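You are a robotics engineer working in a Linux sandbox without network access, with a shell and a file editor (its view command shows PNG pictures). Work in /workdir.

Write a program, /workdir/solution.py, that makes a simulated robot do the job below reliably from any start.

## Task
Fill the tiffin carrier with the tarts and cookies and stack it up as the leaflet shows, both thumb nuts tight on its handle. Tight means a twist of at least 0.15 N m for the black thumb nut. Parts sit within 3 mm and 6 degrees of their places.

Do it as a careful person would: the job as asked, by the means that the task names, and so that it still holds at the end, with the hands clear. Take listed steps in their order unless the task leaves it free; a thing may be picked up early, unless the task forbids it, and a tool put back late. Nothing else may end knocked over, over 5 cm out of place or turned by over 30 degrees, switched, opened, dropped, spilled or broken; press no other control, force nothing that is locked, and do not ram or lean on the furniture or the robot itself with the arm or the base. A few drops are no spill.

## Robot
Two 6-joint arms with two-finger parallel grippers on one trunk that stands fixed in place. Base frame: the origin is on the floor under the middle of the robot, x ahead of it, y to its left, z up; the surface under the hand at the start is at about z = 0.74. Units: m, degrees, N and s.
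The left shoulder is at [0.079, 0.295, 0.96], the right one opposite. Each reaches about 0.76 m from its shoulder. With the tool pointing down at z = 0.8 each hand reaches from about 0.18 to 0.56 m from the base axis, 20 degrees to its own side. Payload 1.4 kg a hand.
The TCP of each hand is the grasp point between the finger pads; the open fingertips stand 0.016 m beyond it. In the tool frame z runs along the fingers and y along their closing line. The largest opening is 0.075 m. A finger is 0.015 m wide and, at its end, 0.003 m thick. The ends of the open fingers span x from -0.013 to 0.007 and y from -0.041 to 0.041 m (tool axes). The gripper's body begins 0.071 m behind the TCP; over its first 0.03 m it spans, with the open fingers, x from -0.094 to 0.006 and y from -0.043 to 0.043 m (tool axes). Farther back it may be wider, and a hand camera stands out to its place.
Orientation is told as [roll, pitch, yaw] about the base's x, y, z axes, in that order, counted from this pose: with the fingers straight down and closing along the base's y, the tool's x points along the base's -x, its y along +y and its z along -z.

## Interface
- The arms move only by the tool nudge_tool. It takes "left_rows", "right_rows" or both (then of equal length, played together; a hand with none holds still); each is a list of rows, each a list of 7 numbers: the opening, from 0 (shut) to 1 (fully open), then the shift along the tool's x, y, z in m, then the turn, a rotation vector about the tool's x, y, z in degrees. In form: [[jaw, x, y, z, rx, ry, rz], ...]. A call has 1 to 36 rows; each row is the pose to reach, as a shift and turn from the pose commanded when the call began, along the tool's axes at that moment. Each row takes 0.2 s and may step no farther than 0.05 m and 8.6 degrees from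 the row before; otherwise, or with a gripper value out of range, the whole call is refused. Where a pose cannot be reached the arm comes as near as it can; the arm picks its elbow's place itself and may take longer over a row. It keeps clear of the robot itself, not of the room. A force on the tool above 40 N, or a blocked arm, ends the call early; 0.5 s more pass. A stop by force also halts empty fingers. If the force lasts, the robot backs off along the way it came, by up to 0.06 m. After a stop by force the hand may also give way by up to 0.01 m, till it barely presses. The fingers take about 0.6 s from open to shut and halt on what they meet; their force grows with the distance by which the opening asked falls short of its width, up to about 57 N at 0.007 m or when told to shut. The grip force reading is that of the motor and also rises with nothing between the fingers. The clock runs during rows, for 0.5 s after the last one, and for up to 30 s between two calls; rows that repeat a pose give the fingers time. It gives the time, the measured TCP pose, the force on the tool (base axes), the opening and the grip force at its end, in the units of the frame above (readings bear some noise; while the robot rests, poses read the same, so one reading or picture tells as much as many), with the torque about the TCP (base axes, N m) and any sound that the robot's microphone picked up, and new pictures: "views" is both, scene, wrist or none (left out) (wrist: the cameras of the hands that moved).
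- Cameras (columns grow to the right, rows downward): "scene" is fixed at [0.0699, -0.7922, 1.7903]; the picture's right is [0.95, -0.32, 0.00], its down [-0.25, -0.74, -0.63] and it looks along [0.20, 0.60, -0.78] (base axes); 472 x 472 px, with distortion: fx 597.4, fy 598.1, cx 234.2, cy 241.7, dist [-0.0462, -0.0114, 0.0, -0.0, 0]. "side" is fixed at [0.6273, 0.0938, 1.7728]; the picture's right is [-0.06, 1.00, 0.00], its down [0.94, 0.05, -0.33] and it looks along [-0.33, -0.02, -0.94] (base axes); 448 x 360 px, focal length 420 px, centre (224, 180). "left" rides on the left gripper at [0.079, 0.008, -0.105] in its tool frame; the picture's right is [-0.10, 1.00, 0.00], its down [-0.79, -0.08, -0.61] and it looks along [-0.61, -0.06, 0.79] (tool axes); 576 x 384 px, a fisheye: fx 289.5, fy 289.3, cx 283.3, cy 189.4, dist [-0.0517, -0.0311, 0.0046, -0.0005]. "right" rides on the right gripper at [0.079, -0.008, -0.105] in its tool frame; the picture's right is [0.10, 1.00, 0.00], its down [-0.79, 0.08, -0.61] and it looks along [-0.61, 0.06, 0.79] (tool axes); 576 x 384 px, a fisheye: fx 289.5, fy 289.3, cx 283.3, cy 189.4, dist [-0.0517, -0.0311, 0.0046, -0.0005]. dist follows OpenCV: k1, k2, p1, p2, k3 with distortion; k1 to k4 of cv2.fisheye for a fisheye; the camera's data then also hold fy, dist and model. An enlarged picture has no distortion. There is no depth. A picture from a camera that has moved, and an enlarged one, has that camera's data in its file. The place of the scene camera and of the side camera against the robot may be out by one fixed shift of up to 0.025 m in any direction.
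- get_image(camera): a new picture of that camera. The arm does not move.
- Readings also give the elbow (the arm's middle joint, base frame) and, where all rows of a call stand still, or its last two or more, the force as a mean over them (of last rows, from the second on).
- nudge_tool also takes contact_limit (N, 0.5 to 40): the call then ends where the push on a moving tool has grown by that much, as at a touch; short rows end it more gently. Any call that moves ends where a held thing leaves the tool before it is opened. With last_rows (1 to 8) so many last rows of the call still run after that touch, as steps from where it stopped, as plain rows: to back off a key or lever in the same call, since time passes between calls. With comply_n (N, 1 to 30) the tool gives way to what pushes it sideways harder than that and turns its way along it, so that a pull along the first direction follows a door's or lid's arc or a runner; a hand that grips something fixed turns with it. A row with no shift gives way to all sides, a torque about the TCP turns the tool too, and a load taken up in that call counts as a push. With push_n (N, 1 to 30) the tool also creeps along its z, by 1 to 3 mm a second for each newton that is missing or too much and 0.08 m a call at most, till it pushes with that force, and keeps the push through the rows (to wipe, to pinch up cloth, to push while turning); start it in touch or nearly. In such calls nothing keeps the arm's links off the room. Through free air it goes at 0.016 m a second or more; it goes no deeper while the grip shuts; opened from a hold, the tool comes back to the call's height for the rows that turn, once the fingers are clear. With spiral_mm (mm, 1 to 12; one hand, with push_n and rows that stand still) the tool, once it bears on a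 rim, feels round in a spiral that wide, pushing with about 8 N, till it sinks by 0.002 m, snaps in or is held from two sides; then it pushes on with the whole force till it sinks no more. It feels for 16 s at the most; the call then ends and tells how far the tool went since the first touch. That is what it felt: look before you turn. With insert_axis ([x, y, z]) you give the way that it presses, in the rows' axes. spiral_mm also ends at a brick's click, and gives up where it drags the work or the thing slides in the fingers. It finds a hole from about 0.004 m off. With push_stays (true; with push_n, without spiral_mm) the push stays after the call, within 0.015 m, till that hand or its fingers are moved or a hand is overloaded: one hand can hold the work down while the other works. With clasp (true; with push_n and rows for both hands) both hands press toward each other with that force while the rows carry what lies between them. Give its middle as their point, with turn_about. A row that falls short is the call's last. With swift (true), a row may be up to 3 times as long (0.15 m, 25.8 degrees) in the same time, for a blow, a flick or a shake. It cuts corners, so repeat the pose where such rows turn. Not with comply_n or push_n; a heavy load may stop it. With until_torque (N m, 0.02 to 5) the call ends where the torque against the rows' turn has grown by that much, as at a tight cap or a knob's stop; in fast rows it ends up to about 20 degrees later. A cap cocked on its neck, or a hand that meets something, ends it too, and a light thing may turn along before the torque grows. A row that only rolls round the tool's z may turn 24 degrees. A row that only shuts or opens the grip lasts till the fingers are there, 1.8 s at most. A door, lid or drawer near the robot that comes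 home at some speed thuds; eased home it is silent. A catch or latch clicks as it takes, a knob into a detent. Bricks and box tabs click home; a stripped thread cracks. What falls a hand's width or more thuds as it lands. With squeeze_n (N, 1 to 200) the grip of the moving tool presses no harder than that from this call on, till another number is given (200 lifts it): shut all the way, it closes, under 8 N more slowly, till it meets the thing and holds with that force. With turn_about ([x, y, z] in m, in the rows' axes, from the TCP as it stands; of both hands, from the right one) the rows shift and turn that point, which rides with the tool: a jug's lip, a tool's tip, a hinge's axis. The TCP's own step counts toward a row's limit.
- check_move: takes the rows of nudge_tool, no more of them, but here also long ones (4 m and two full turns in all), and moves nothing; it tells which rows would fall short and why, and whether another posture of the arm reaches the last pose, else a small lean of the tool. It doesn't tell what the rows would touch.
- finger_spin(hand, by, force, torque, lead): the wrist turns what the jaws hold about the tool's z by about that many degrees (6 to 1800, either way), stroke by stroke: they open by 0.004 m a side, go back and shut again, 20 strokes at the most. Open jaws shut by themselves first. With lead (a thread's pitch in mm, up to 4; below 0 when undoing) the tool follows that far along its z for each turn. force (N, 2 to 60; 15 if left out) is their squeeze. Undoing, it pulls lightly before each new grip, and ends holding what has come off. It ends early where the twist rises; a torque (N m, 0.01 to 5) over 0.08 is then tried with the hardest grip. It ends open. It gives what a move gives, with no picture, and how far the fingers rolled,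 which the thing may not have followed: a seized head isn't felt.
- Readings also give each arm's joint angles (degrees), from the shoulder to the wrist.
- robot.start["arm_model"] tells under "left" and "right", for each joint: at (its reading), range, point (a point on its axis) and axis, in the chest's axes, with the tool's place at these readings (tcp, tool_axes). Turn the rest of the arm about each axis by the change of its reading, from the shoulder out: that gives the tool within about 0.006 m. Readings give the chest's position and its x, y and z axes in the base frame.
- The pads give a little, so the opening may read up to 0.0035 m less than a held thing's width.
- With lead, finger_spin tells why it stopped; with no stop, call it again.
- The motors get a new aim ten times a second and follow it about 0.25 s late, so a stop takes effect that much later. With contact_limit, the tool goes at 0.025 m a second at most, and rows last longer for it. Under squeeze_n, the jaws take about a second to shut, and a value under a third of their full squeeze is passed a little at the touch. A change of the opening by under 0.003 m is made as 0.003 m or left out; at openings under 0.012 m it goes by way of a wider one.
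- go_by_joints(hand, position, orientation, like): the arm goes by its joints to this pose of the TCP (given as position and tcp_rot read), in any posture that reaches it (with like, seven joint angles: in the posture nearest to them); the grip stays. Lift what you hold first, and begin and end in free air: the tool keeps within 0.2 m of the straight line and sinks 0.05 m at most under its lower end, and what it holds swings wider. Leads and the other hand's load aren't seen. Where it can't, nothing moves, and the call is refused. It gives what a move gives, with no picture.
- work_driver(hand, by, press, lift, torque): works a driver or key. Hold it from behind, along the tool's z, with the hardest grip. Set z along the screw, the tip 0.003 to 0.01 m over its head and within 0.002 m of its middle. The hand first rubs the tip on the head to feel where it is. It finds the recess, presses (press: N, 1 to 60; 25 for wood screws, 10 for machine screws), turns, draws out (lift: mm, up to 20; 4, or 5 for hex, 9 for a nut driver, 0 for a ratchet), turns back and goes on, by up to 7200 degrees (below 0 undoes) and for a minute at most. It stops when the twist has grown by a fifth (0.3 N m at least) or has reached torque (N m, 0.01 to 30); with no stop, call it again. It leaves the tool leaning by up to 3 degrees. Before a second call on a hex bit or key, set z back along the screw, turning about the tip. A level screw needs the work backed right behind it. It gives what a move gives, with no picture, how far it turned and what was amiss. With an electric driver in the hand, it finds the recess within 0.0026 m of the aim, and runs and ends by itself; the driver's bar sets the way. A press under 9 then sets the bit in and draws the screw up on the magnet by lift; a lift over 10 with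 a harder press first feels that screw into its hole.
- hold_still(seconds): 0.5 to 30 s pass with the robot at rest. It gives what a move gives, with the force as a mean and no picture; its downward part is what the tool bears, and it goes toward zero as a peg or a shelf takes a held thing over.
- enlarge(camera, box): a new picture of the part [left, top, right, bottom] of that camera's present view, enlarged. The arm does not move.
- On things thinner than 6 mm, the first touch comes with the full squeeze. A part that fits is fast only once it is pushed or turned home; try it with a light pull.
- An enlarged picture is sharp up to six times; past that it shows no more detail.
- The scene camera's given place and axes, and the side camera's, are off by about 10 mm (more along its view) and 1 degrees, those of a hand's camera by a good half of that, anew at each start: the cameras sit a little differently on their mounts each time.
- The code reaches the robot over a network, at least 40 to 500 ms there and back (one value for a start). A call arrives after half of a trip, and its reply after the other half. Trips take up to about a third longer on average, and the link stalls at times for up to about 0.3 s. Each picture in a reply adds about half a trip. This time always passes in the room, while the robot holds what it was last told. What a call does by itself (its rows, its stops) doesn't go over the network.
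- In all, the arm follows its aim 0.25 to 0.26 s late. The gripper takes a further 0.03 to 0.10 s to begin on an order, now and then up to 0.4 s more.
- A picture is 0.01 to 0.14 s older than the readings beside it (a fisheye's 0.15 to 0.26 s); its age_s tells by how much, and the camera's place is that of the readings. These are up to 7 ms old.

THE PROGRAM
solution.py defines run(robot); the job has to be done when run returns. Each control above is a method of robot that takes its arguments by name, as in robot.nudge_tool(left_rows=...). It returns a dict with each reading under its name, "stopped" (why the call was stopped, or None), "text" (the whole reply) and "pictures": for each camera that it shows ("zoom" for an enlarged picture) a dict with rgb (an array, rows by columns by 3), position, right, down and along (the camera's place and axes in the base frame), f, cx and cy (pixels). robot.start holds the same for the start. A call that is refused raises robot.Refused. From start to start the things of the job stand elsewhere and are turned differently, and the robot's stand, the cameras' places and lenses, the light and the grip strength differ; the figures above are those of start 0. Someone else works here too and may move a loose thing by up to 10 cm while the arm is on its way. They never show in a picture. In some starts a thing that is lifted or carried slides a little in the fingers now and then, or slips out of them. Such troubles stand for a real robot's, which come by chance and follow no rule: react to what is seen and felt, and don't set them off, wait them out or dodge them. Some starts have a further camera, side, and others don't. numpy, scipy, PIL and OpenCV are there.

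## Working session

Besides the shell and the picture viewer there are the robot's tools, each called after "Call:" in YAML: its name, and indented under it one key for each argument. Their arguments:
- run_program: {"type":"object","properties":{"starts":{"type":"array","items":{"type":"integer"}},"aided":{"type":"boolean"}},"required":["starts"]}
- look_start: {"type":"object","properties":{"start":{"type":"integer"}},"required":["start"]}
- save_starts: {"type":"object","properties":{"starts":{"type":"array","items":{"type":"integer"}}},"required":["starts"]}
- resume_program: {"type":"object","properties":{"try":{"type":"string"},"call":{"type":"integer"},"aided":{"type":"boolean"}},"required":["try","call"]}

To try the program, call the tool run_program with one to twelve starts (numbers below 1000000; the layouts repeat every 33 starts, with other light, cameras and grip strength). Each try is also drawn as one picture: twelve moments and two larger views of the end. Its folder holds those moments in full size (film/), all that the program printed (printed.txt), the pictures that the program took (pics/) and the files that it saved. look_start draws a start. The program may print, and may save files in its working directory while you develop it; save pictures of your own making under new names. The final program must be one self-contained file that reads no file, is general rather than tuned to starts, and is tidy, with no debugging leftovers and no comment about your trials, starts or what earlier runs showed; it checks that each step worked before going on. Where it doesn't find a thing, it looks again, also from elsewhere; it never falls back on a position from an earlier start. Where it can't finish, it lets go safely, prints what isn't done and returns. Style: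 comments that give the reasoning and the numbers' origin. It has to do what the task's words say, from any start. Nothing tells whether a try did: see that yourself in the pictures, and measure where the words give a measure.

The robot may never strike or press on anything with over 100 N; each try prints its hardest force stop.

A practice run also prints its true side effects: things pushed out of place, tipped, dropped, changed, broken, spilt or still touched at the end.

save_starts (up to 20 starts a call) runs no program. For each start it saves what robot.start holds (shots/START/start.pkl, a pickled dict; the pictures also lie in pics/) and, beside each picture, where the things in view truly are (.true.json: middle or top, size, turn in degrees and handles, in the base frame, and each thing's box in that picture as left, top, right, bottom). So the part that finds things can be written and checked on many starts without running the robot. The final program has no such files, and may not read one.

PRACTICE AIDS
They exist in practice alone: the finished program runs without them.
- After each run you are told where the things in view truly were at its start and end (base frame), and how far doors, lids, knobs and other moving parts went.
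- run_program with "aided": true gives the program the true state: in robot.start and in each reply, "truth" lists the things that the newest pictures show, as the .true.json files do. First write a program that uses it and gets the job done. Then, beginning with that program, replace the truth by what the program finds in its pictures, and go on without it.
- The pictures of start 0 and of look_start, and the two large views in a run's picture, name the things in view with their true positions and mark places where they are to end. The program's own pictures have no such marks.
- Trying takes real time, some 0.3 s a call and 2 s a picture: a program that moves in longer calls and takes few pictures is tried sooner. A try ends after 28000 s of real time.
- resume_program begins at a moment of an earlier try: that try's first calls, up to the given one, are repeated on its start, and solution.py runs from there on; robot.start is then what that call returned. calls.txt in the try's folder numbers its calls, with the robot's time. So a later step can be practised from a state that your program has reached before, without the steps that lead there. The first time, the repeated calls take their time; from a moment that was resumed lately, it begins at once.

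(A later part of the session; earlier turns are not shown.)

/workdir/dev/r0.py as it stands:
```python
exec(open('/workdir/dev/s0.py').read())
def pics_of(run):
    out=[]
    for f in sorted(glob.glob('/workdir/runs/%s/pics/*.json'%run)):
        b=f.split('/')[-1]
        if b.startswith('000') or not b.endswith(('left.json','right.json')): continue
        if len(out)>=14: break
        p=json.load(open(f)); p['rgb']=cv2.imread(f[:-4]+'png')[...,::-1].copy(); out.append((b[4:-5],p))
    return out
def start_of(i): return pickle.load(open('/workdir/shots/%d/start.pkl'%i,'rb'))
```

```bash
cd /workdir && cat src/f_find.py
```

```text
# ---------------------------------------------------------------------------------------------
# Finding the parts. Nearly all of them are upright drums, so each picture is laid on a grid over
# the table and searched for their outlines: the far half of the top rim and the near half of the foot.
# ---------------------------------------------------------------------------------------------
CELL = 2 * MM
GRID_X, GRID_Y = np.arange(0.10, 0.86, CELL), np.arange(-0.56, 0.66, CELL)  # a little more than the hands reach
GROUND = grid(GRID_X, GRID_Y).reshape(len(GRID_X), len(GRID_Y), 2)
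# Radius, and the heights of the foot and of the rim (mm). A pastry may stand on the table or on the board.
DRUMS = {"tier": [(55, 30, 30)], "disc": [(56, 2, 6)], "small": [(14, 2, 14), (14, 10, 22), (11.6, 6, 16)],
         "eye": [(9, 2, 6)]}


def ground(height):
    return np.dstack([GROUND, np.full(GROUND.shape[:2], TABLE + height)])


def cell_of(points):
    cells = np.round((np.asarray(points)[..., :2] - GROUND[0, 0]) / CELL).astype(int)
    return tuple(np.moveaxis(np.clip(cells, 0, np.array(GROUND.shape[:2]) - 1), -1, 0))


def sees_well(view, points):
    """Shown, and from no more than 55 degrees off the vertical."""
    return view.shows(points) & (unit(view.eye - points)[..., 2] > 0.57)


# Log colour as redness, blueness (both against green) and brightness.
TINT = np.array([[1, 0, 1 / 3], [-1, -1, 1 / 3], [0, 1, 1 / 3]], np.float32)

# The parts' tints against the table, as measured in the hands' pictures.
TINTS = {"green": (-0.21, -0.18, -0.3), "yellow": (0.11, -0.39, -0.2), "pink": (0.28, 0.04, -0.1), "lid": (-0.28, 0.33, -0.1),
         "pineapple": (0.28, -0.66, -0.3), "chocolate": (0.18, -0.09, -0.7), "cashew": (0.33, -0.42, -0.3), "nut": (0.01, 0.01, -0.9)}
TIERS, PASTRIES = ("green", "yellow", "pink"), ("pineapple", "chocolate", "cashew")


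def find_table_tint(arm, views):
    """Colours are judged against the bare table, which fills most of the middle of the room's picture."""
    points = ground(0)[::5, ::5].reshape(-1, 3)
    points = points[(abs(points[:, :2] - [0.5, 0.05]) < [0.2, 0.3]).all(1)]
    tints = np.concatenate([v.sample(v.log, v.project(points))[sees_well(v, points)] for v in views if v.arm is arm]) @ TINT
    usual = norm(tints[:, :2] - np.median(tints[:, :2], 0)) < 0.1
    arm.table_tint = np.median(tints[usual], 0)


def tint_at(view, points):
    return view.sample(view.log, view.project(points)) @ TINT - view.arm.table_tint


def tint_of(views, points):
    """The middling tint of these points in the views that show them, or None."""
    tints = np.concatenate([tint_at(v, points)[sees_well(v, points)] for v in views])
    return np.median(tints, 0) if len(tints) >= len(points) / 3 else None


def ring(xy, radius, height, count=24):
    a = np.arange(count) * 2 * np.pi / count
    return np.c_[xy[0] + radius * np.cos(a), xy[1] + radius * np.sin(a), np.full(count, TABLE + height)]


def ground_edges(view, height):
    """For 8 directions across an edge, how clearly each cell lies on one at this height; and where that is seen."""
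    points = ground(height)
    pixels, seen = view.project(points), sees_well(view, points)
    per_x, per_y = (d[seen] for d in np.gradient(pixels, axis=(0, 1)))
    column, row = np.round(pixels[seen]).astype(int).T
    maps, edges = view.edge_map(1.0), np.zeros((8, *seen.shape), np.uint8)
    for k in range(8):
        tangent = per_y * math.cos(k * np.pi / 8) - per_x * math.sin(k * np.pi / 8)
        edges[k][seen] = maps[np.round(np.arctan2(tangent[:, 0], -tangent[:, 1]) * 8 / np.pi).astype(int) % 8, row, column]
    return edges, seen


def drum_scores(view, families):
    """For each family of drums and each cell: how much of such an outline shows there, and how much could."""
    levels = {z: ground_edges(view, z * MM) for z in {z for drums in families.values() for drum in drums for z in drum[1:]}}
    scores = {}
    for family, drums in families.items():
        found = []
        for radius, foot, rim in drums:
            count = 16 if radius < 20 else 48
            total, seen = np.zeros((2, *GROUND.shape[:2]), np.uint16)
            for a in np.arange(count) * 2 * np.pi / count:
                out = np.array([math.cos(a), math.sin(a)])
                far, k = (GRID_X[:, None] - view.eye[0]) * out[0] > (view.eye[1] - GRID_Y) * out[1], round(a * 8 / np.pi) % 8
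                slide = tuple(np.round(-out * radius * MM / CELL).astype(int))
                total += np.where(far, np.roll(levels[rim][0][k], slide, (0, 1)), np.roll(levels[foot][0][k], slide, (0, 1)))
                seen += np.roll(levels[rim][1], slide, (0, 1))
            found.append(total / np.float32(255 * count))
        scores[family] = np.max(found, 0), seen / np.float32(count)
    return scores


def joint_scores(views, families):
    sums = dict.fromkeys(families, 0)
    for view in views:
        for family, (total, seen) in drum_scores(view, families).items():
            sums[family] += np.array([total * seen, seen ** 2])
    return {family: shown / (showable + 0.2) for family, (shown, showable) in sums.items()}


def peaks(score, apart, least):
    """The places and heights of a map's summits, the highest first."""
    score, found = score.copy(), []
    while score.max() > least and len(found) < 60:
        i, j = np.unravel_index(score.argmax(), score.shape)
        found.append((GROUND[i, j], score[i, j]))
        cv2.circle(score, (int(j), int(i)), round(apart / CELL), 0, -1)
    return found


def coloured_parts(views, scores, least):
    """Where the tiers and the lid are: for each, the best outline of its size that has its hue all round."""
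    found = {}
    for family, names, radius, height in (("tier", TIERS, 54.5, 22), ("disc", ["lid"], 42, 4)):
        for xy, _ in peaks(scores[family], 60 * MM, least):
            points = ring(xy, radius * MM, height * MM)
            tints = np.concatenate([tint_at(v, points)[sees_well(v, points), :2] for v in views])
            for name in names:
                alike = (unit(tints) @ unit(np.array(TINTS[name][:2])) > 0.95) & (norm(tints) > 0.1)
                if alike.sum() > 0.5 * max(len(tints), len(points)):
                    found.setdefault(name, xy)
    return found


# How far the joints' readings (degrees) and the tool's place are off as a rule; the wrist is the worst.
ERROR_SPREAD = np.array([1.0, 1.0, 1.0, 3.5, 2.5, 2.5, 4 * MM, 4 * MM, 4 * MM])


def camera_motion(view):
    """How the camera moves (six numbers) with each of its arm's nine errors, these in units of their spread."""
    arm, errors, columns = view.arm, view.arm.errors, []
    for change in np.diag(ERROR_SPREAD) / 100:
        arm.set_errors(errors + change)
        columns.append(gap(view.T, arm.pose_at(view.angles) @ arm.mount) * 100)
    arm.set_errors(errors)
    return np.array(columns).T


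def set_errors(arms, views, errors):
    for arm, own in zip(arms, errors.reshape(-1, 9)):
        arm.set_errors(own * ERROR_SPREAD)
    for view in views:
        view.T = view.arm.pose_at(view.angles) @ view.arm.mount


def landmarks(view):
    """Rows of pixel, height and kind for the drums that this one view shows beyond doubt."""
    scores = {family: total / np.maximum(seen, 0.85) for family, (total, seen) in drum_scores(view, DRUMS).items()}
    rows = []
    for name, xy in coloured_parts([view], scores, 0.42).items():
        rows.append((*xy, TABLE + (4 if name == "lid" else 30) * MM, 1 + list(TINTS).index(name)))
        scores["small"][norm(GROUND - xy) < 85 * MM] = 0
    rows += [(*xy, TABLE + 11 * MM, 0) for xy, _ in peaks(scores["small"], 24 * MM, 0.6)]
    rows = np.array(rows).reshape(-1, 4)
    return np.c_[view.project(rows[:, :3]), rows[:, 2:]]


def align_views(arms, views):
    """Find the arms' errors as those with which all views put the landmarks in the same places."""
    for arm in arms:
        find_table_tint(arm, views)
    marks = [landmarks(view) for view in views]
    owner = np.concatenate([np.full(len(m), k) for k, m in enumerate(marks)])
    kind = np.concatenate(marks)[:, 3]
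    pairs = (owner[:, None] != owner) & (kind[:, None] == kind)
    side = np.array([arms.index(views[k].arm) for k in owner])

    def places():
        points, motions = [], []
        for view, m in zip(views, marks):
            P, way, motion = view.on_level(m[:, :2], m[:, 2:3]), view.rays(m[:, :2]), camera_motion(view).T
            d = motion[:, :3] + np.cross(np.radians(motion[:, 3:]), (P - view.eye)[:, None])
            d = d[..., :2] - d[..., 2:] * (way[:, :2] / way[:, 2:])[:, None]  # back along the ray to its level
            points.append(P[:, :2])
            motions.append(np.kron(np.eye(2)[arms.index(view.arm)], d.transpose(0, 2, 1)))
        return np.concatenate(points), np.concatenate(motions)

    def anneal(P, J, base, errors, allowed, widths):
        """Near landmarks are taken for the same one, ever more strictly, and drawn together."""
        for width in widths:
            now = P + J @ (errors - base)
            near = np.exp(-0.5 * (norm(now[:, None] - now) / width) ** 2) * allowed
            i, j = np.nonzero(near > 0.02)
            weight = np.sqrt(near[i, j] / (near.sum(1)[i] + 1))[:, None] / (0.5 * width + MM)
            A, b = ((J[i] - J[j]) * weight[..., None]).reshape(-1, 18), ((now[j] - now[i]) * weight).ravel()
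            errors = errors + np.linalg.solve(A.T @ A + np.eye(18), A.T @ b - errors)
        return near.sum() - errors @ errors / 2, errors

    errors, (P, J) = np.zeros(18), places()
    for k in range(2):
        starts = [errors + np.kron(np.eye(2)[k], [0, 0, 0, a, b, 0, 0, 0, 0]) for a in span(1.5, 0.75) for b in span(1.5, 1.5)]
        own = pairs & (side[:, None] == k) & (side == k)
        errors[9 * k:9 * k + 9] = max((anneal(P, J, 0, e, own, np.geomspace(18, 5, 10) * MM) for e in starts),
                                      key=lambda found: found[0])[1][9 * k:9 * k + 9]
    for widths in (np.geomspace(14, 5, 10), np.full(5, 4.0)):
        set_errors(arms, views, errors)
        errors = anneal(*places(), errors, errors, pairs, widths * MM)[1]
    set_errors(arms, views, errors)


def adjust(arms, views, things):
    """Refine the arms' errors and the things' places together, on all the edges in all the views."""
    rest = 18 + 6 * len(things)
    outlines = [(n, k, outline) for n, thing in enumerate(things) for view, outline in thing.outlines(good_views(thing, views))
                for k in [views.index(view)]]
    # Tall parts stand level on the table. A pastry may be on the board or lean on it. Each view has a little play of its own.
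    loose = [[50 * MM, 50 * MM, *((5 * MM, 5, 5) if t.kind == "pastry" else (0.1 * MM, 0.05, 0.05)), 20] for t in things]
    spread = np.r_[np.ones(18), np.ravel(loose), np.tile([0.7 * MM] * 3 + [0.15] * 3, len(views))]
    x = np.zeros(len(spread))
    x[:18] = np.concatenate([arm.errors / ERROR_SPREAD for arm in arms])
    first = [thing.T for thing in things]
    for reach in (4, 4, 3, 3, 2.5, 2, 2, 1.5):
        H, g = np.diag(1 / spread ** 2), -x / spread ** 2
        motions = [camera_motion(view) for view in views]
        for n, k, outline in outlines:
            thing, view = things[n], views[k]
            A, b, _ = edge_equations(view, thing.T, outline, pos(thing.T), reach * MM)
            lever = np.cross(np.eye(3), pos(thing.T) - view.eye).T * math.radians(1)
            own = -np.c_[A[:, :3], A[:, 3:] + A[:, :3] @ lever]  # the camera's move is the thing's, reversed
            A = np.c_[own @ motions[k], A, own]
            columns = np.r_[9 * arms.index(view.arm) + np.arange(9), 18 + 6 * n + np.arange(6), rest + 6 * k + np.arange(6)]
            H[np.ix_(columns, columns)] += A.T @ A / 4
            g[columns] += A.T @ b / 4
        x += np.linalg.solve(H, g)
        set_errors(arms, views, x[:18])
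        for view, d in zip(views, x[rest:].reshape(-1, 6)):
            view.T = nudged(view.T, d)
        for thing, T, d in zip(things, first, x[18:rest].reshape(-1, 6)):
            thing.T = nudged(T, d)


def good_views(thing, views, most=14):
    corners = thing.corners()
    shown = [(sees_well(v, corners).mean() / norm(v.eye - thing.middle), v) for v in views if sees_well(v, corners).mean() > 0.4]
    return [v for _, v in sorted(shown, key=lambda s: -s[0])[:most]]


def standing(name, kind, xy, views, yaws=range(0, 180, 15), shape=None, reach=4 * MM):
    """The part that stands on the table near xy, turned the way that suits its edges best, and its score."""
    steps = grid(span(reach, 2 * MM), span(reach, 2 * MM), [0], [0], [0], span(7.5, 2.5))
    best = Thing(name, kind, flat([*xy, TABLE]), shape), 0.0
    for yaw in yaws:
        thing = Thing(name, kind, flat([*xy, TABLE], yaw), shape)
        for d, score in search(thing.T, thing.outlines(good_views(thing, views, 4)), pos(thing.T), steps, 1.2 * MM, keep=1):
            if score > best[1]:
                best = thing.at(nudged(thing.T, d)), score
    return best


def share(views, height, test):
    """For each cell, the share of the views in which its tint at this height passes the test."""
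    points = ground(height)
    seen = np.array([sees_well(v, points) for v in views])
    return (np.array([test(tint_at(v, points)) for v in views]) & seen).sum(0) / np.maximum(seen.sum(0), 1).astype(np.float32)


def disc(radius):
    return cv2.getStructuringElement(cv2.MORPH_ELLIPSE, (2 * round(radius / CELL) + 1,) * 2)


def is_grey(tint):
    """The bare table, in light or shade, and steel."""
    return (norm(tint[..., :2]) < 0.09) & (tint[..., 2] > -0.55)


def is_wood(tint):
    return (tint[..., 0] > 0.12) & (tint[..., 1] < -0.6 * tint[..., 0]) & (tint[..., 1] > -2 * tint[..., 0])


def find_handles(views, eye_scores, free):
    """The handle has two eyes 132 mm apart and, between them and 50 mm up, a grip of brown wood."""
    brown = share(views, 50 * MM, lambda tint: tint[..., 0] > 0.1)
    brown = cv2.blur(cv2.morphologyEx(brown, cv2.MORPH_TOPHAT, disc(20 * MM)), (5, 5))  # wide stretches of wood drop out
    eye_scores = cv2.dilate(eye_scores, disc(CELL))
    yaws = np.arange(0, 180, 3)
    slides = np.round(np.c_[np.cos(np.radians(yaws)), np.sin(np.radians(yaws))] * ROD_X / CELL).astype(int)
    best, yaw_at = np.zeros((2, *brown.shape))
    for yaw, d in zip(yaws, slides):
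        both = np.roll(eye_scores, d, (0, 1)) * np.roll(eye_scores, -d, (0, 1))
        best, yaw_at = np.maximum(best, both), np.where(both > best, yaw, yaw_at)
    return [standing("handle", "handle", xy, views, [yaw_at[cell_of(xy)]])
            for xy, _ in peaks(np.sqrt(best) * brown * free, 20 * MM, 0.1)[:12]]


def top_tint(views, xy):
    return tint_of(views, np.r_[ring(xy, 9 * MM, 14 * MM), ring(xy, 4 * MM, 14 * MM, 8)])


def footprint(things, grow):
    mask = np.zeros(GROUND.shape[:2], np.uint8)
    for thing in things:
        cv2.fillConvexPoly(mask, cv2.convexHull(np.stack(cell_of(thing.balls())[::-1], -1).astype(np.int32)), 1)
    return cv2.dilate(mask, disc(grow)) > 0


def find_things(views, wanted, known=()):
    """The parts that these aligned views show on the table: the wanted large ones, and all small ones."""
    scores = joint_scores(views, DRUMS)
    for family in scores:
        scores[family][footprint(known, 3 * MM)] = 0
    things = [standing(name, "lid" if name == "lid" else "tier", xy, views)[0]
              for name, xy in coloured_parts(views, scores, 0.3).items() if name in wanted]
    # The true base and handle score about 0.48, their best look-alikes about 0.3.
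    if "base" in wanted:
        steel = cv2.blur(share(views, BASE_HEIGHT, is_grey), (30, 30)) > 0.8
        places = peaks(scores["disc"] * steel * ~footprint(things, 0), 50 * MM, 0.2)[:6]
        things += best_of([standing("base", "base", xy, views) for xy, _ in places], 0.36)
    if "handle" in wanted:
        things += best_of(find_handles(views, scores["eye"], ~footprint([*things, *known], 0)), 0.36)
    # A small part stands by itself on the table or the board, unlike a print on a carton or a label.
    floor = share(views, 0, lambda tint: is_grey(tint) | is_wood(tint))
    solid = np.concatenate([t.balls() for t in (*things, *known)] + [np.zeros((1, 4))])
    reached = np.min([norm(GROUND - view.arm.kin.waist[:2]) for view in views], 0) < 0.76
    for xy, score in peaks(scores["small"] * reached, 22 * MM, 0.48):
        tint = top_tint(views, xy)
        around = ring(xy, 26 * MM, 0)
        around = around[around[:, 0] >= min(BEAM_FACE + 0.02, xy[0])]  # the table ends about under the beam
        alone = floor[cell_of(around)].mean() > 0.5 and (norm(solid[:, :2] - xy) - solid[:, 3]).min() > 8 * MM
        if tint is not None and alone and not is_grey(tint):
            misfit, name = min((norm((tint - TINTS[n]) * [1, 1, 0.25]), n) for n in (*PASTRIES, "nut"))
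            things.append(Thing(name, "nut" if name == "nut" else "pastry", flat([*xy, TABLE + (0 if name == "nut" else 3 * MM)])))
            things[-1].doubt = misfit + max(0.65 - score, 0)
    return things


def find_again(carrier, top, views):
    """The carrier, stacked up to top, at its last place or as far from it as a person would move it."""
    near = norm(GROUND - pos(carrier.T)[:2]) < 0.15
    score = joint_scores(views, {"carrier": [(56, 2, round(top / MM))]})["carrier"] * near
    places = [pos(carrier.T)[:2]] + [xy for xy, _ in peaks(score, 30 * MM, 0.2)[:3]]
    return best_of([standing("base", "base", xy, views, shape=carrier.shape) for xy in places], 0.3)


def best_of(scored, least):
    return [thing for thing, score in sorted(scored, key=lambda s: -s[1])[:1] if score > least]


def columns(mask, height, ball):
    """Balls over the top and the sides of a prism with this footprint."""
    step = round(1.5 * ball / CELL)
    inner = cv2.erode(mask.astype(np.uint8), disc(ball))
    side = GROUND[(inner > cv2.erode(inner, disc(CELL)))][::2]
    rows = [np.c_[xy, np.full((len(xy), 2), [TABLE + z, ball])]
            for xy, z in [(GROUND[::step, ::step][inner[::step, ::step] > 0], height - ball)]
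            + [(side, z) for z in np.arange(height - ball, 0, -1.5 * ball)]]
    return np.concatenate(rows)


def find_clutter(views, things):
    """Balls that fill the board and whatever else stands about, and the cells where the table is bare."""
    own = footprint(things, 12 * MM)
    wood = cv2.morphologyEx((share(views, BOARD_HEIGHT, is_wood) > 0.5).astype(np.uint8), cv2.MORPH_OPEN, disc(25 * MM))
    pieces, labels = cv2.connectedComponents(wood)
    board = np.zeros_like(wood)
    for label in range(1, pieces):
        cells = np.argwhere(labels == label)
        if norm(GROUND[tuple(cells.T)].mean(0) - np.mean([pos(t.T)[:2] for t in things if t.kind == "pastry"], 0)) < 0.2:
            cv2.fillConvexPoly(board, cv2.boxPoints(cv2.minAreaRect(cells[:, ::-1].astype(np.float32))).round().astype(np.int32), 1)
    open_table = ~footprint(things, 30 * MM) & (GROUND[..., 0] > 0.27)  # nearer, the views may show the robot's dark stand

    def dark(tint):
        mask = (tint[..., 2] < -0.55) & (tint[..., 0] < 0.03) & open_table
        return cv2.morphologyEx(mask.astype(np.uint8), cv2.MORPH_CLOSE, disc(45 * MM)) > 0

    # The only tall thing among the parts is the dark printer. Its edges, where they are found, bound it better than its colour.
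    tall = cv2.morphologyEx(((share(views, 40 * MM, dark) > 0.7) & ~own).astype(np.uint8), cv2.MORPH_OPEN, disc(25 * MM)) > 0
    dim = share(views, 60 * MM, lambda tint: (tint[..., 2] < -0.3) & (tint[..., 0] < 0.05)) * (GROUND[..., 0] > 0.27)
    places = [xy for xy, _ in peaks(cv2.blur(dim, (55, 55)), 0.07, 0.2)[:4]]
    for printer in best_of([standing("printer", "printer", xy, views, [0], reach=40 * MM) for xy in places], 0.5):
        tall = tall & ~footprint([printer], 40 * MM) | footprint([printer], 2 * MM)
    # Between the parts' own places there is surely table, and neither its edge nor the leaflet.
    between = np.zeros_like(wood)
    cv2.fillConvexPoly(between, cv2.convexHull(np.argwhere(own)[:, ::-1].astype(np.int32)), 1)
    bare = (between > 0) & (board == 0) & (cv2.dilate(tall.astype(np.uint8), disc(20 * MM)) == 0)
    return np.r_[columns(board, BOARD_HEIGHT, 4 * MM), columns(tall, 72 * MM, 6 * MM)], board > 0, bare


def resting(thing, floor):
    """The thing, let down or raised till it touches this floor."""
    balls = thing.balls()
    return thing.at(raised(thing.T, floor - (balls[:, 2] - balls[:, 3]).min()))


# Bands round a small part (their radii and heights, and the surface's normal there, outward and upward)
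# and each kind's hue on them: its underside, its wall, the rim of its top and the middle of its top.
BANDS = (np.arange(2, 10.1, 2), 0, 0, -1), (13.9, np.arange(2, 12.1, 2), 1, -0.14), (11, 19, 0.4, 1), (1.5, 20.3, 0, 1)
HUES = {"pineapple": ((0.15, -0.9), (0.15, -0.9), (0.24, -0.64), (0.55, -0.81)), "chocolate": ((0.27, -0.11),) * 4,
        "cashew": ((0.85, -0.03), (0.85, -0.03), (0.36, -0.49), (0.36, -0.49)), "nut": ((0.0, 0.0),) * 4}
OUTWARD = np.array([turn(z=yaw)[:3, 0] for yaw in np.arange(32) * 360 / 32])


def band_points(thing, view, radii, heights, outward, upward):
    """A band's points (along it by across it), and which of them face the camera."""
    points = (np.reshape(radii, (-1, 1)) * OUTWARD[:, None] + np.reshape(heights, (-1, 1)) * UP) * MM
    points = apply(thing.T, points * thing.shape.high / SHAPES["pastry"].high)
    normals = unit(outward * OUTWARD + upward * UP) @ thing.T[:3, :3].T
    return points, view.shows(points) & (dot(normals[:, None], unit(view.eye - points)) > 0.3)


def icing_misfit(thing, view):
    """A chocolate tart is one brown all over, but for a thin white ring of 9.5 mm radius on its top."""
    def on_white_line(points):
        steps = 1.5 * MM * OUTWARD[::4] @ view.T[:3, :3].T
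        around = tint_at(view, points[..., None, :] + steps)[..., 2]
        return tint_at(view, points)[..., 2] - np.maximum(around[..., :4], around[..., 4:]).min(-1) > 0.3

    points, facing = band_points(thing, view, np.arange(7, 12, 0.5), 19.8, 0.2, 1)
    missing = (facing.all(1) & ~on_white_line(points).any(1)).sum() / max(facing.all(1).sum(), 12)
    bare = np.concatenate([points[facing] for points, facing in (band_points(thing, view, *band) for band in BANDS[:2])])
    return min(missing + (on_white_line(bare).sum() / 10 if len(bare) else 0), 1)


def likeness(thing, view):
    """How unlike its best name the thing's colours are (0 is a match, 0.5 another colour), and that name."""
    misfits = {name: [] for name in HUES if (name == "nut") == (thing.kind == "nut")}
    for k, band in enumerate(BANDS):
        points, facing = band_points(thing, view, *band)
        if facing.mean() > 0.1:
            hues = tint_at(view, points[facing])[:, :2]
            hue = np.median(hues, 0)
            mottle = 2 * norm(hues - hue).mean() if k == 0 else 0  # unlike any top, an underside is plain
            for name in misfits:
                misfits[name].append(norm(hue - HUES[name][k]) / (norm(HUES[name][k]) + 0.3) + mottle)
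    misfit, name = min((np.mean(found or 1.0), name) for name, found in misfits.items())
    return misfit + (0.4 * icing_misfit(thing, view) if name == "chocolate" else 0), name


def examine(thing, view, others=()):
    """How a small part near thing's place lies: upright, leaning, on its side or upside down.

    Gives the part as seen, a score (0.6 for a true part, under 0.3 for anything else) and its lead over any other way up.
    """
    tries, middle = [], thing.middle
    steps = steps_around(view, middle, 15 * MM, 5 * MM, 1.25 * MM)
    for tilt, ways in ((0, 1), (26, 8), (82, 16), (155, 6), (180, 1)):
        for yaw in np.arange(ways) * 360 / ways:
            guess = thing.at(flat(middle, yaw) @ turn(y=tilt) @ shift(*-thing.shape.middle))
            for d, score in search(guess.T, guess.outlines([view], others), middle, steps, 0.7 * MM, keep=1):
                guess = guess.at(nudged(guess.T, d))
                tries.append((score + (tilt in (0, 180)) - 0.3 * likeness(guess, view)[0], guess))
    fits = []
    for _, guess in sorted(tries, key=lambda t: -t[0])[:9]:
        guess.T, support = fit(guess, [view], [4 * MM] * 3 + [8] * 3, others)
        misfit, guess.name = likeness(guess, view)
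        fits.append((support - 0.6 * misfit, guess))
    score, best = max(fits, key=lambda f: f[0])
    return best, score, score - max([s for s, other in fits if other.T[:3, 2] @ best.T[:3, 2] < 0.8], default=0.0)
```

```bash
cd /workdir && cat dev/s0.py | head -40; cat dev/plan.py; cat runs/043_start68/printed.txt | head -5; ls shots | head -50 | tr '\n' ' '
```

```text
import pickle, sys, numpy as np, cv2, json, time
exec(open('/workdir/dev/src_all.py').read()) if False else None
import glob
src = ''.join(open(f).read() for f in sorted(glob.glob('/workdir/src/*.py')))
exec(compile(src, 'src', 'exec'))
exec(compile(open('/workdir/dev/hook0.py').read(), 'hook0', 'exec'))
STARTS = [0,2,3,4,5,7,11,12,14,17,22,26]
def truth(i):
    T={}
    for c in ['scene','side','left','right']:
        try:
            for t in json.load(open('/workdir/shots/%d/pics/000_%s.true.json'%(i%33,c)))['things']: T[(t['name'],tuple(t['centre']))]=t
        except FileNotFoundError: pass
    return list(T.values())
def sheet(ims,nc,fn='/tmp/a.png',sc=1):
    if sc!=1: ims=[cv2.resize(i,None,fx=sc,fy=sc,interpolation=cv2.INTER_AREA if sc<1 else cv2.INTER_CUBIC) for i in ims]
    h=max(i.shape[0] for i in ims); w=max(i.shape[1] for i in ims); nr=-(-len(ims)//nc)
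    W=np.zeros((nr*h,nc*w,3),np.uint8)
    for k,i in enumerate(ims): W[k//nc*h:k//nc*h+i.shape[0],k%nc*w:k%nc*w+i.shape[1]]=i if i.ndim==3 else i[...,None]
    cv2.imwrite(fn,W[...,::-1])
class Fake:
    def __init__(s, start): s.start = start
def survey_of(i, run='024'):
    return pickle.load(open('/workdir/runs/%s_start%d/survey.pkl' % (run, i), 'rb'))
def loaded(i, run='024'):
    st, S = survey_of(i, run)
    arms=[Arm(Fake(st), s) for s in ('left','right')]
    for a in arms: a.find_mount([p for q,_,p in S if q==a.side])
    return arms, [arms[s=='right'].view_of(p,OPEN) for s,_,p in S]
def mosaic(views, h=0.0):
    P=ground(h); st=np.array([np.where(sees_well(v,P)[...,None], v.sample(v.rgb, v.project(P)).astype(np.float32), np.nan) for v in views])
    import warnings
    with warnings.catch_warnings():
        warnings.simplefilter('ignore'); return np.ascontiguousarray(np.nan_to_num(np.nanmedian(st,0)).astype(np.uint8))
def aligned(i, run='024'):
    arms,views=loaded(i, run)
    set_errors(arms,views,np.concatenate([e/ERROR_SPREAD for e,m in pickle.load(open('/tmp/cal%d.pkl'%i,'rb'))]))
    for a in arms: find_table_tint(a,views)
    return arms,views
def close_of(i, run='025'):
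# offline run of the whole plan with perfect senses: python dev/plan.py layouts...
exec(open('/workdir/dev/r0.py').read())
import os
CK = {int(p.split('start')[1].split('/')[0]): p.split('/')[-2] for p in glob.glob('/workdir/runs/03[578]_start*/ck_0030.pkl')}
CK[18] = '037_start18'
def data_of(i):
    if i in CK: return start_of(i), pics_of(CK[i])[:14]
    st, S = survey_of(i); return st, [(s, p) for s, _, p in S]
def surveyed(i):
    fn = '/tmp/J%d.pkl' % i
    if os.path.exists(fn): return pickle.load(open(fn, 'rb'))
    st, P = data_of(i)
    J = Job(Fake(st)); J.tour = lambda sway: [(J.arms[s == 'right'], p) for s, p in P]
    J.first_survey(); del J.tour
    for a in J.arms: a.robot = None
    for k, c in list(globals().items()):
        if isinstance(c, type) and c.__module__ in ('__main__', 'builtins', 'x') and k in vars(_mod) and k != 'Fake':
            try: c.__module__ = 'sol'
            except TypeError: pass
    pickle.dump(J, open(fn, 'wb')); return J
OUT = []
def stub():
    def follow(a, path, *p, **k):
        a.angles = a.angles_for(path[-1])
        if a.margin(np.array(path)).min() < -3: OUT.append('[margin %.0f]' % a.margin(np.array(path)).min())
        if a.load: a.load.T = a.T @ a.held
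        return True
    Arm.follow = follow; Arm.settle = lambda *a, **k: None; Arm.look = lambda *a, **k: None; Arm.play_poses = lambda *a, **k: True
    def grip(a, o, **k): a.opening = o; a.width = o or CUR['w']
    Arm.grip = grip
    Handler.look_at_part = Handler.refit_load = Handler.refit_standing = Handler.look_at_carrier = lambda *a, **k: True; Room.neighbours = lambda *a: []; Arm.press = lambda *a: None; Stacker.look_at_work = lambda *a: None
    def inspect(s, arm, t):
        real = [x for x in CUR['tr'] if x['name'] in NAMES and norm(t.middle[:2] - x['centre'][:2]) < .016]
        if real: t.name, t.doubt = NAMES[real[0]['name']], 0
        elif t.name != 'nut' or t.doubt > SURE: s.loose.remove(t); OUT.append('mirage')
        t.examined = True
    Handler.inspect = inspect
    pick = Handler.pick
    def pick2(s, t, m):
        CUR['w'] = m.grasp.width; ex = t.examined; p = pos(t.T)
        r = pick(s, t, m)
        if r: OUT.append('%s%s%s:%.0f' % (t.name[:2], m.arm.side[0].upper(), 't' + yt(m.end @ m.grasp.T).split()[-1] if m.end is not None and norm(pos(m.end)[:2] - pos(s.carrier.T)[:2]) < .07 and t.name != 'base' else '>', m.cost) + ('(%.0f,%.0f %s)' % (p[0] * 1000, p[1] * 1000, yt(m.start @ m.grasp.T)) if m.cost > 24 else ''))
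        return r
    Handler.pick = pick2
    def put_down(s, arm, place):
        t = arm.load; s.go(arm, raised(place, HOVER) @ inv(arm.held)); arm.follow([place @ inv(arm.held)]); s.let_go(arm); t.T, t.examined = place, True
    Handler.put_down = put_down
    def thread(s, arm, place): s.go(arm, s.aim(arm, place, ROD_TOP - place[2, 3] + BERTH)); arm.follow([s.aim(arm, place, ROD_TOP - HOLES[arm.load.kind] - place[2, 3] - 4 * MM)])
    Stacker.thread = thread
    def check(s, arm, name): s.stacked.append(name); s.carrier.shape, s.filling = stack_on(s.carrier.shape, KINDS[name], shift(z=LEVELS[name])), []
    Stacker.check_stacked = check
    def review(s): s.go_to_see(raised(s.carrier.T, LEVELS[s.stacked[-1]] + .015)); s.filled = len(s.stacked)
    Stacker.review = review
    Fastener.look_at_nut = lambda *a: True
    def fasten(s):
        for a in s.arms: s.park(a)
        for a in s.arms: s.straddle(a, 100)
        OUT.append('stroke %s' % [STROKE_STEP * (len(best_stroke(a, s.carrier.T)) - 1) for a in s.arms]); s.tight = True
    Fastener.fasten = fasten
CUR = {}
if __name__ == '__main__':
    ids = [int(a) for a in sys.argv[1:]]; Js = [surveyed(i) for i in ids]; stub()
    for i, J in zip(ids, Js):
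        OUT.clear(); t0 = time.time(); tr = CUR["tr"] = truth(i); errs = []
        for t in tr:
            n = NAMES.get(t['name']) or ('base' if 'base' in t['name'] else t['name'].split()[0]); c = [x for x in (J.carrier, *J.loose) if x.name == n]
            e = min([norm(x.middle[:2] - t['centre'][:2]) for x in c] + [9]) * 1000
            if e > 14: errs.append('%s missed' % n)
        counts = [int(sum(t.name == n and t.doubt < SURE for t in J.loose)) for n in (*PASTRIES, 'nut', 'lid', 'handle')]
        b0 = pos(J.carrier.T)
        try:
            while J.open_steps(): J.open_steps()[0][1]()
        except Failed as e: OUT.append('FAILED %s %s' % (e, [(t.name, (pos(t.T)[:2] * 1000).round().tolist()) for t in J.loose if t.name in str(e)]))
        print(i, (b0[:2] * 1000).round(), (pos(J.carrier.T)[:2] * 1000).round() if norm(pos(J.carrier.T) - b0) > .001 else '', counts if counts != [4, 4, 4, 2, 1, 1] else '', errs or '', ' '.join(OUT), '%.0fs' % (time.time() - t0), flush=True)
288 Setback with the four pineapple pastries: the carrier is not at its place.
338 Setback with the four pineapple pastries: the carrier is not at its place.
391 Setback with the four pineapple pastries: the carrier is not at its place.
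437 Setback with the four pineapple pastries: the carrier is not at its place.
489 Setback with the four pineapple pastries: the carrier is not at its place.
0 1 10 11 12 13 14 15 16 17 18 19 2 20 21 22 23 24 25 26 27 28 29 3 30 31 32 4 5 6 7 8 9 
```

```bash
cd /workdir && cat src/a_geom.py src/b_shapes.py
```

```text
import math
from functools import partial

import cv2
import numpy as np
from scipy.spatial import ConvexHull
from scipy.spatial.transform import Rotation

# ---------------------------------------------------------------------------------------------
# Poses. A pose is a 4 x 4 matrix; lengths are in metres and angles in degrees.
# ---------------------------------------------------------------------------------------------
MM = 1e-3
UP = np.array([0.0, 0.0, 1.0])
TABLE = 0.74  # height of the table, as the task gives it
BEAM_FACE, BEAM_LEVELS = 0.162, (0.8, 0.847)  # the beam that carries the arms, as its own cameras show it
TOOL_DOWN = np.diag([-1.0, 1.0, -1.0, 1.0])  # the tool at roll = pitch = yaw = 0


class Failed(Exception):
    """A step could not be done."""


class Lost(Failed):
    """A part is not where it was believed to be."""


def turn(x=0.0, y=0.0, z=0.0):
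    """The pose that turns by this rotation vector."""
    T = np.eye(4)
    T[:3, :3] = cv2.Rodrigues(np.radians([x, y, z]))[0]
    return T


def shift(x=0.0, y=0.0, z=0.0):
    T = np.eye(4)
    T[:3, 3] = x, y, z
    return T


def inv(T):
    return np.linalg.inv(T)


def apply(T, points):
    return np.asarray(points) @ T[:3, :3].T + T[:3, 3]


def pos(T):
    return T[:3, 3].copy()


def norm(v):
    return np.linalg.norm(v, axis=-1)


def dot(a, b):
    return (a * b).sum(-1)


def unit(v):
    return v / (np.linalg.norm(v, axis=-1, keepdims=True) + 1e-12)


def wrap(angle, period=360.0):
    return (angle + period / 2) % period - period / 2


def heading(v):
    return math.degrees(math.atan2(v[1], v[0]))


def lean(T):
    """How far a pose's z axis is from straight up."""
    return math.degrees(math.acos(np.clip(T[2, 2], -1, 1)))


def nudged(T, d):
    """T shifted by d[:3] and turned about its own origin by d[3:], both along the outer axes."""
    out = turn(*d[3:]) @ T
    out[:3, 3] = T[:3, 3] + d[:3]
    return out


def gap(T0, T1):
    """The six numbers d for which nudged(T0, d) is T1."""
    rotation = Rotation.from_matrix(T1[:3, :3] @ T0[:3, :3].T)
    return np.r_[pos(T1) - pos(T0), rotation.as_rotvec(degrees=True)]


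def raised(T, height):
    return shift(z=height) @ T


def lifted(T, height):
    """Tool poses (one or many) raised by height; by the robot's beam they come forward, too, out from under it."""
    T = raised(T, height)
    T[..., 0, 3] += np.clip(BEAM_FACE + 0.033 - T[..., 0, 3], 0, 0.6 * height)
    return T


def flat(point, yaw=0.0):
    return shift(*point) @ turn(z=yaw)


def levelled(T):
    """T set upright, with its place and its yaw kept."""
    return flat(pos(T), heading(T[:3, 0]))


def tool(point, yaw, tilt=0.0, roll=0.0):
    """A tool pose; tilt swings the fingers from straight down toward the direction yaw."""
    return flat(point, yaw) @ turn(y=-tilt) @ turn(x=roll) @ TOOL_DOWN


def grid(*axes):
    return np.stack(np.meshgrid(*axes, indexing="ij"), -1).reshape(-1, len(axes))


def span(half, step):
    """Evenly spaced values from -half to half, zero among them."""
    n = int(round(half / step))
    return np.arange(-n, n + 1) * step


# ---------------------------------------------------------------------------------------------
# Shapes. All sizes were measured in enlarged pictures of the parts and are written in mm.
# A part's origin is the middle of its underside; its x axis runs through its two eyes.
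# ---------------------------------------------------------------------------------------------
class Round:
    """A turned solid with the outline [(radius, z), ...]; bore makes it a tube."""

    def __init__(self, outline, bore=0.0, marks=(), rims=True):
        self.r, self.z = np.array(outline, float).T * MM
        self.bore = bore * MM
        self.circles = list(marks) + (list(outline) if rims else [])
        if bore:
            self.circles.append((bore, outline[-1][1]))

    def edges(self, eye):
        found = []
        for r, z in self.circles:
            a = np.linspace(0, 2 * np.pi, max(16, int(r * 4)), endpoint=False)
            c, s = np.cos(a), np.sin(a)
            found.append((np.c_[r * c, r * s, z + 0 * a] * MM, np.c_[-s, c, 0 * a]))
        for r0, r1, z0, z1 in zip(self.r, self.r[1:], self.z, self.z[1:]):
            # A cone's outline is the pair of lines whose tangent planes hold the eye.
            cosine = (r0 + (r1 - r0) * (eye[2] - z0) / (z1 - z0)) / math.hypot(*eye[:2])
            if abs(cosine) < 1 and z1 - z0 > 2 * MM:
                for a in math.atan2(eye[1], eye[0]) + np.array([-1, 1]) * math.acos(cosine):
                    c, s = math.cos(a), math.sin(a)
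                    found.append(line([r0 * c, r0 * s, z0], [r1 * c, r1 * s, z1]))
        return found

    def holds(self, points, skin):
        r, z = np.hypot(points[..., 0], points[..., 1]), points[..., 2]
        inside = (z > self.z[0] + skin) & (z < self.z[-1] - skin) & (r < np.interp(z, self.z, self.r) - skin)
        return inside & (r > self.bore + skin) if self.bore else inside

    def balls(self):
        """Rows of x, y, z, radius: small balls that fill the solid's surface."""
        ball = min(1.5 * MM if self.bore else 3 * MM, self.r.min(), (self.z[-1] - self.z[0]) / 2)
        rows = []
        for z in np.linspace(self.z[0] + ball, self.z[-1] - ball, 2 + int((self.z[-1] - self.z[0]) / (5 * MM))):
            r = np.interp(z, self.z, self.r) - ball
            lid = not self.bore and z > self.z[-1] - ball * 1.01
            for radius in np.arange(r, -1e-9, -7 * MM) if lid else [r]:
                a = np.linspace(0, 2 * np.pi, 1 + int(radius * 1.4 / MM), endpoint=False)
                rows.append(np.c_[radius * np.cos(a), radius * np.sin(a), z + 0 * a])
        centres = np.concatenate(rows)
        return np.c_[centres, np.full(len(centres), ball)]


class Block:
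    def __init__(self, x, y, z, drawn=(0, 1, 2)):
        self.low, self.high = np.sort(np.array([x, y, z], float) * MM).T
        self.drawn = drawn  # the axes along which its edges show

    def edges(self, eye):
        found = []
        for axis in self.drawn:
            for corner in grid(*[[self.low[k]] if k == axis else [self.low[k], self.high[k]] for k in range(3)]):
                found.append(line(corner, np.where(np.arange(3) == axis, self.high, corner)))
        return found

    def holds(self, points, skin):
        return ((points > self.low + skin) & (points < self.high - skin)).all(-1)

    def balls(self):
        ball = min(3 * MM, (self.high - self.low).min() / 2)
        centres = grid(*[np.linspace(a + ball, b - ball, 1 + math.ceil((b - a - 2 * ball) / (5 * MM) - 1e-6))
                         for a, b in zip(self.low, self.high)])
        return np.c_[centres, np.full(len(centres), ball)]


class Placed:
    """A solid set at the pose T."""

    def __init__(self, solid, T):
        self.solid, self.T, self.back = solid, T, inv(T)

    def edges(self, eye):
        return [(apply(self.T, X), along @ self.T[:3, :3].T) for X, along in self.solid.edges(apply(self.back, eye))]

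    def holds(self, points, skin):
        return self.solid.holds(apply(self.back, points), skin)

    def balls(self):
        return moved_balls(self.T, self.solid.balls())


def moved_balls(T, balls):
    return np.c_[apply(T, balls[:, :3]), balls[:, 3]]


def line(a, b):
    """Points about 1.5 mm apart between a and b, and the direction at each."""
    a, b = np.array(a, float), np.array(b, float)
    n = max(1, round(norm(b - a) / (1.5 * MM)))
    return a + ((np.arange(n) + 0.5) / n)[:, None] * (b - a), np.tile(unit(b - a), (n, 1))


class Shape:
    def __init__(self, *solids):
        self.solids = solids
        balls = [s.balls() for s in solids]
        self.bounds = [((b[:, 2] - b[:, 3]).min(), (b[:, 2] + b[:, 3]).max()) for b in balls]
        self.balls = np.concatenate(balls)
        self.low = (self.balls[:, :3] - self.balls[:, 3:]).min(0)
        self.high = (self.balls[:, :3] + self.balls[:, 3:]).max(0)
        self.middle = (self.low + self.high) / 2
        self.radius = (norm(self.balls[:, :3] - self.middle) + self.balls[:, 3]).max()

    def edges(self, eye):
        found = [e for s in self.solids for e in s.edges(eye)]
        return np.concatenate([e[0] for e in found]), np.concatenate([e[1] for e in found])

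    def hides(self, points, eye):
        """Which of the points the shape hides from the eye (all in the shape's frame)."""
        way = unit(eye - points)
        with np.errstate(divide="ignore", invalid="ignore"):
            t = (np.stack([self.low, self.high])[:, None] - points) / way
        first, last = np.maximum(t.min(0).max(1), 0.0), t.max(0).min(1)
        hidden = np.zeros(len(points), bool)
        near = np.flatnonzero(last > first)
        if len(near):
            # Short steps where the ray sets out, so that an edge is hidden by its own solid.
            steps = np.r_[0.7, 1.4, np.arange(2.5, (last - first)[near].max() / MM + 1, 1.6)] * MM
            P = points[near, None] + (first[near, None] + steps)[..., None] * way[near, None]
            for solid, (low, high) in zip(self.solids, self.bounds):
                ray, step = np.nonzero((P[..., 2] > low) & (P[..., 2] < high) & ~hidden[near, None])
                hidden[near[ray[solid.holds(P[ray, step], 0.12 * MM)]]] = True
        return hidden


ROD_X, ROD_TOP = 66 * MM, 126 * MM
BASE_HEIGHT, TIER_HEIGHT, TIER_FLOOR = 8 * MM, 30 * MM, 4 * MM
BOARD_HEIGHT = 8 * MM
SIDES = (-1, 1)


def at_rods(solid):
    return [Placed(solid, shift(ROD_X * s)) for s in SIDES]


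def eyes(z0, z1):
    return at_rods(Round([(9, z0), (9, z1)], bore=3.6))


SHAPES = {
    "base": Shape(Round([(56, 0), (56, 8)]),
                  *[Block((55 * s, 75 * s), (-10, 10), (0, 7), drawn=(0, 1)) for s in SIDES],
                  *at_rods(Round([(3, 7), (3, 124.6), (2, 126)], marks=[(3, 111.5)]))),
    "tier": Shape(Round([(56, 0), (56, 29.8)], bore=53, marks=[(56, 27), (53, 4)]),
                  Round([(54, 0), (54, 4)], rims=False),
                  Block((-53, 53), (-1.5, 1.5), (3, 13), drawn=(0,)),
                  Block((-1.5, 1.5), (-53, 53), (3, 13), drawn=(1,)), *eyes(21, 28.5)),
    "lid": Shape(Round([(56, 0), (56, 4)]), Round([(4, 3), (4, 15)], rims=False),
                 Round([(9.8, 14.4), (9.8, 24.5), (7, 28)]), *eyes(0, 7.5)),
    "handle": Shape(*[Block((26.5 * s, 58 * s), (-6.8, 6.8), (0, 3), drawn=(0,)) for s in SIDES],
                    *[Block((26.5 * s, 28.8 * s), (-6.8, 6.8), (0, 55.5), drawn=(1, 2)) for s in SIDES],
                    Placed(Round([(7.5, -26), (9, -10), (9, 10), (7.5, 26)], rims=False), shift(z=49.5 * MM) @ turn(y=90)),
                    *eyes(0, 5.5)),
    "nut": Shape(Round([(8, 0), (8, 6.5)]), Round([(11.85, 6), (11.85, 17)], bore=3.2)),
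    "pastry": Shape(Round([(13, 0), (14.9, 13.6), (13.1, 18.1), (8.4, 20.1)])),
    # The label printer is no part of the job, but it stands among the pastries. Its label sticks out in front.
    "printer": Shape(Block((-54, 54), (-60, 60), (0, 72)), Block((-88, -54), (-33, 33), (68, 72), drawn=())),
}

# The outline of one finger as its camera sees it: x, distance from the pad's face, z (tool axes).
FINGER_CORNERS = np.array([[5.7, 0, 13.5], [-4.7, 0, 13.2], [-17.8, 0.1, -1.3], [-48, 2.2, -34.5],
                           [5.8, 2.7, 14.3], [5.8, 7.7, -12.9], [5.8, 18.9, -39.7]]) * MM
FINGER_EDGES = ((0, 1), (1, 2), (2, 3), (4, 5), (5, 6), (0, 4))
# The finger in slices: z, its front and its thickness there. Its back is at x = 6 throughout.
FINGER_SLICES = ((16.3, -6, 2.8), (-10.4, -30, 7.7), (-35, -53, 18.2), (-50, -94, 22), (-72, -95, 28))
TIP = np.array([0.0, 0.0, 16 * MM])  # the middle between the fingertips
CAMERA = np.array([0.079, 0.0, -0.105])
OPEN = 0.075
FAR = 0.02  # more room than this is as good as any


class Gripper:
    """The hand at one opening, as convex pieces in the tool frame."""
    known = {}

    @classmethod
    def at(cls, opening):
        key = round(opening / MM)
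        if key not in cls.known:
            cls.known[key] = cls(key)
        return cls.known[key]

    def __init__(self, opening_mm):
        half = opening_mm / 2
        pieces = [[(x, s * (half + y), z) for z, front, thick in pair for x in (front, 6) for y in (0, thick)]
                  for s in SIDES for pair in zip(FINGER_SLICES, FINGER_SLICES[1:])]
        pieces.append(grid((-95, 6), (-47, 47), (-105, -68)))  # the racks that drive the fingers
        ring = np.radians(np.arange(0, 360, 45))
        pieces.append([(-44 + 33 * math.cos(a), 33 * math.sin(a), z) for a in ring for z in (-100, -230)])  # motors
        self.seen = [np.array(p, float) * MM for p in pieces[:-1]]
        pieces.append(grid((-20, 80), (-14, 14), (-127, -112)))  # the camera's stick
        pieces.append([(87 + x, y, -119 + z) for x, z in ((19, 0), (0, 19), (-19, 0), (0, -19)) for y in (-22, 22)])
        self.corners = np.concatenate([np.array(p, float) * MM for p in pieces])
        faces = [np.unique(ConvexHull(np.array(p, float) * MM).equations.round(6), axis=0) for p in pieces]
        self.faces = np.concatenate(faces).astype(np.float32)
        self.middle, self.half = (self.corners.max(0) + self.corners.min(0)) / 2, np.ptp(self.corners, axis=0) / 2
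        self.first_face = np.cumsum([0] + [len(f) for f in faces[:-1]])

    def clearance(self, T, balls):
        """The least distance, up to FAR, of the hand at pose T from the balls; it errs on the small side."""
        P = (balls[:, :3] - T[:3, 3]) @ T[:3, :3]
        near = (abs(P - self.middle) < self.half + FAR + balls[:, 3:]).all(1)
        outside = P[near].astype(np.float32) @ self.faces[:, :3].T + self.faces[:, 3]
        return (np.maximum.reduceat(outside, self.first_face, axis=1).min(1) - balls[near, 3]).min(initial=FAR)

    def lowest(self, T):
        """How low the hand may come at T, allowing for its tilt being off by 1.7 degrees."""
        return (T[..., 2, :3] @ self.corners.T - 0.03 * norm(self.corners - TIP)).min(-1) + T[..., 2, 3]
```

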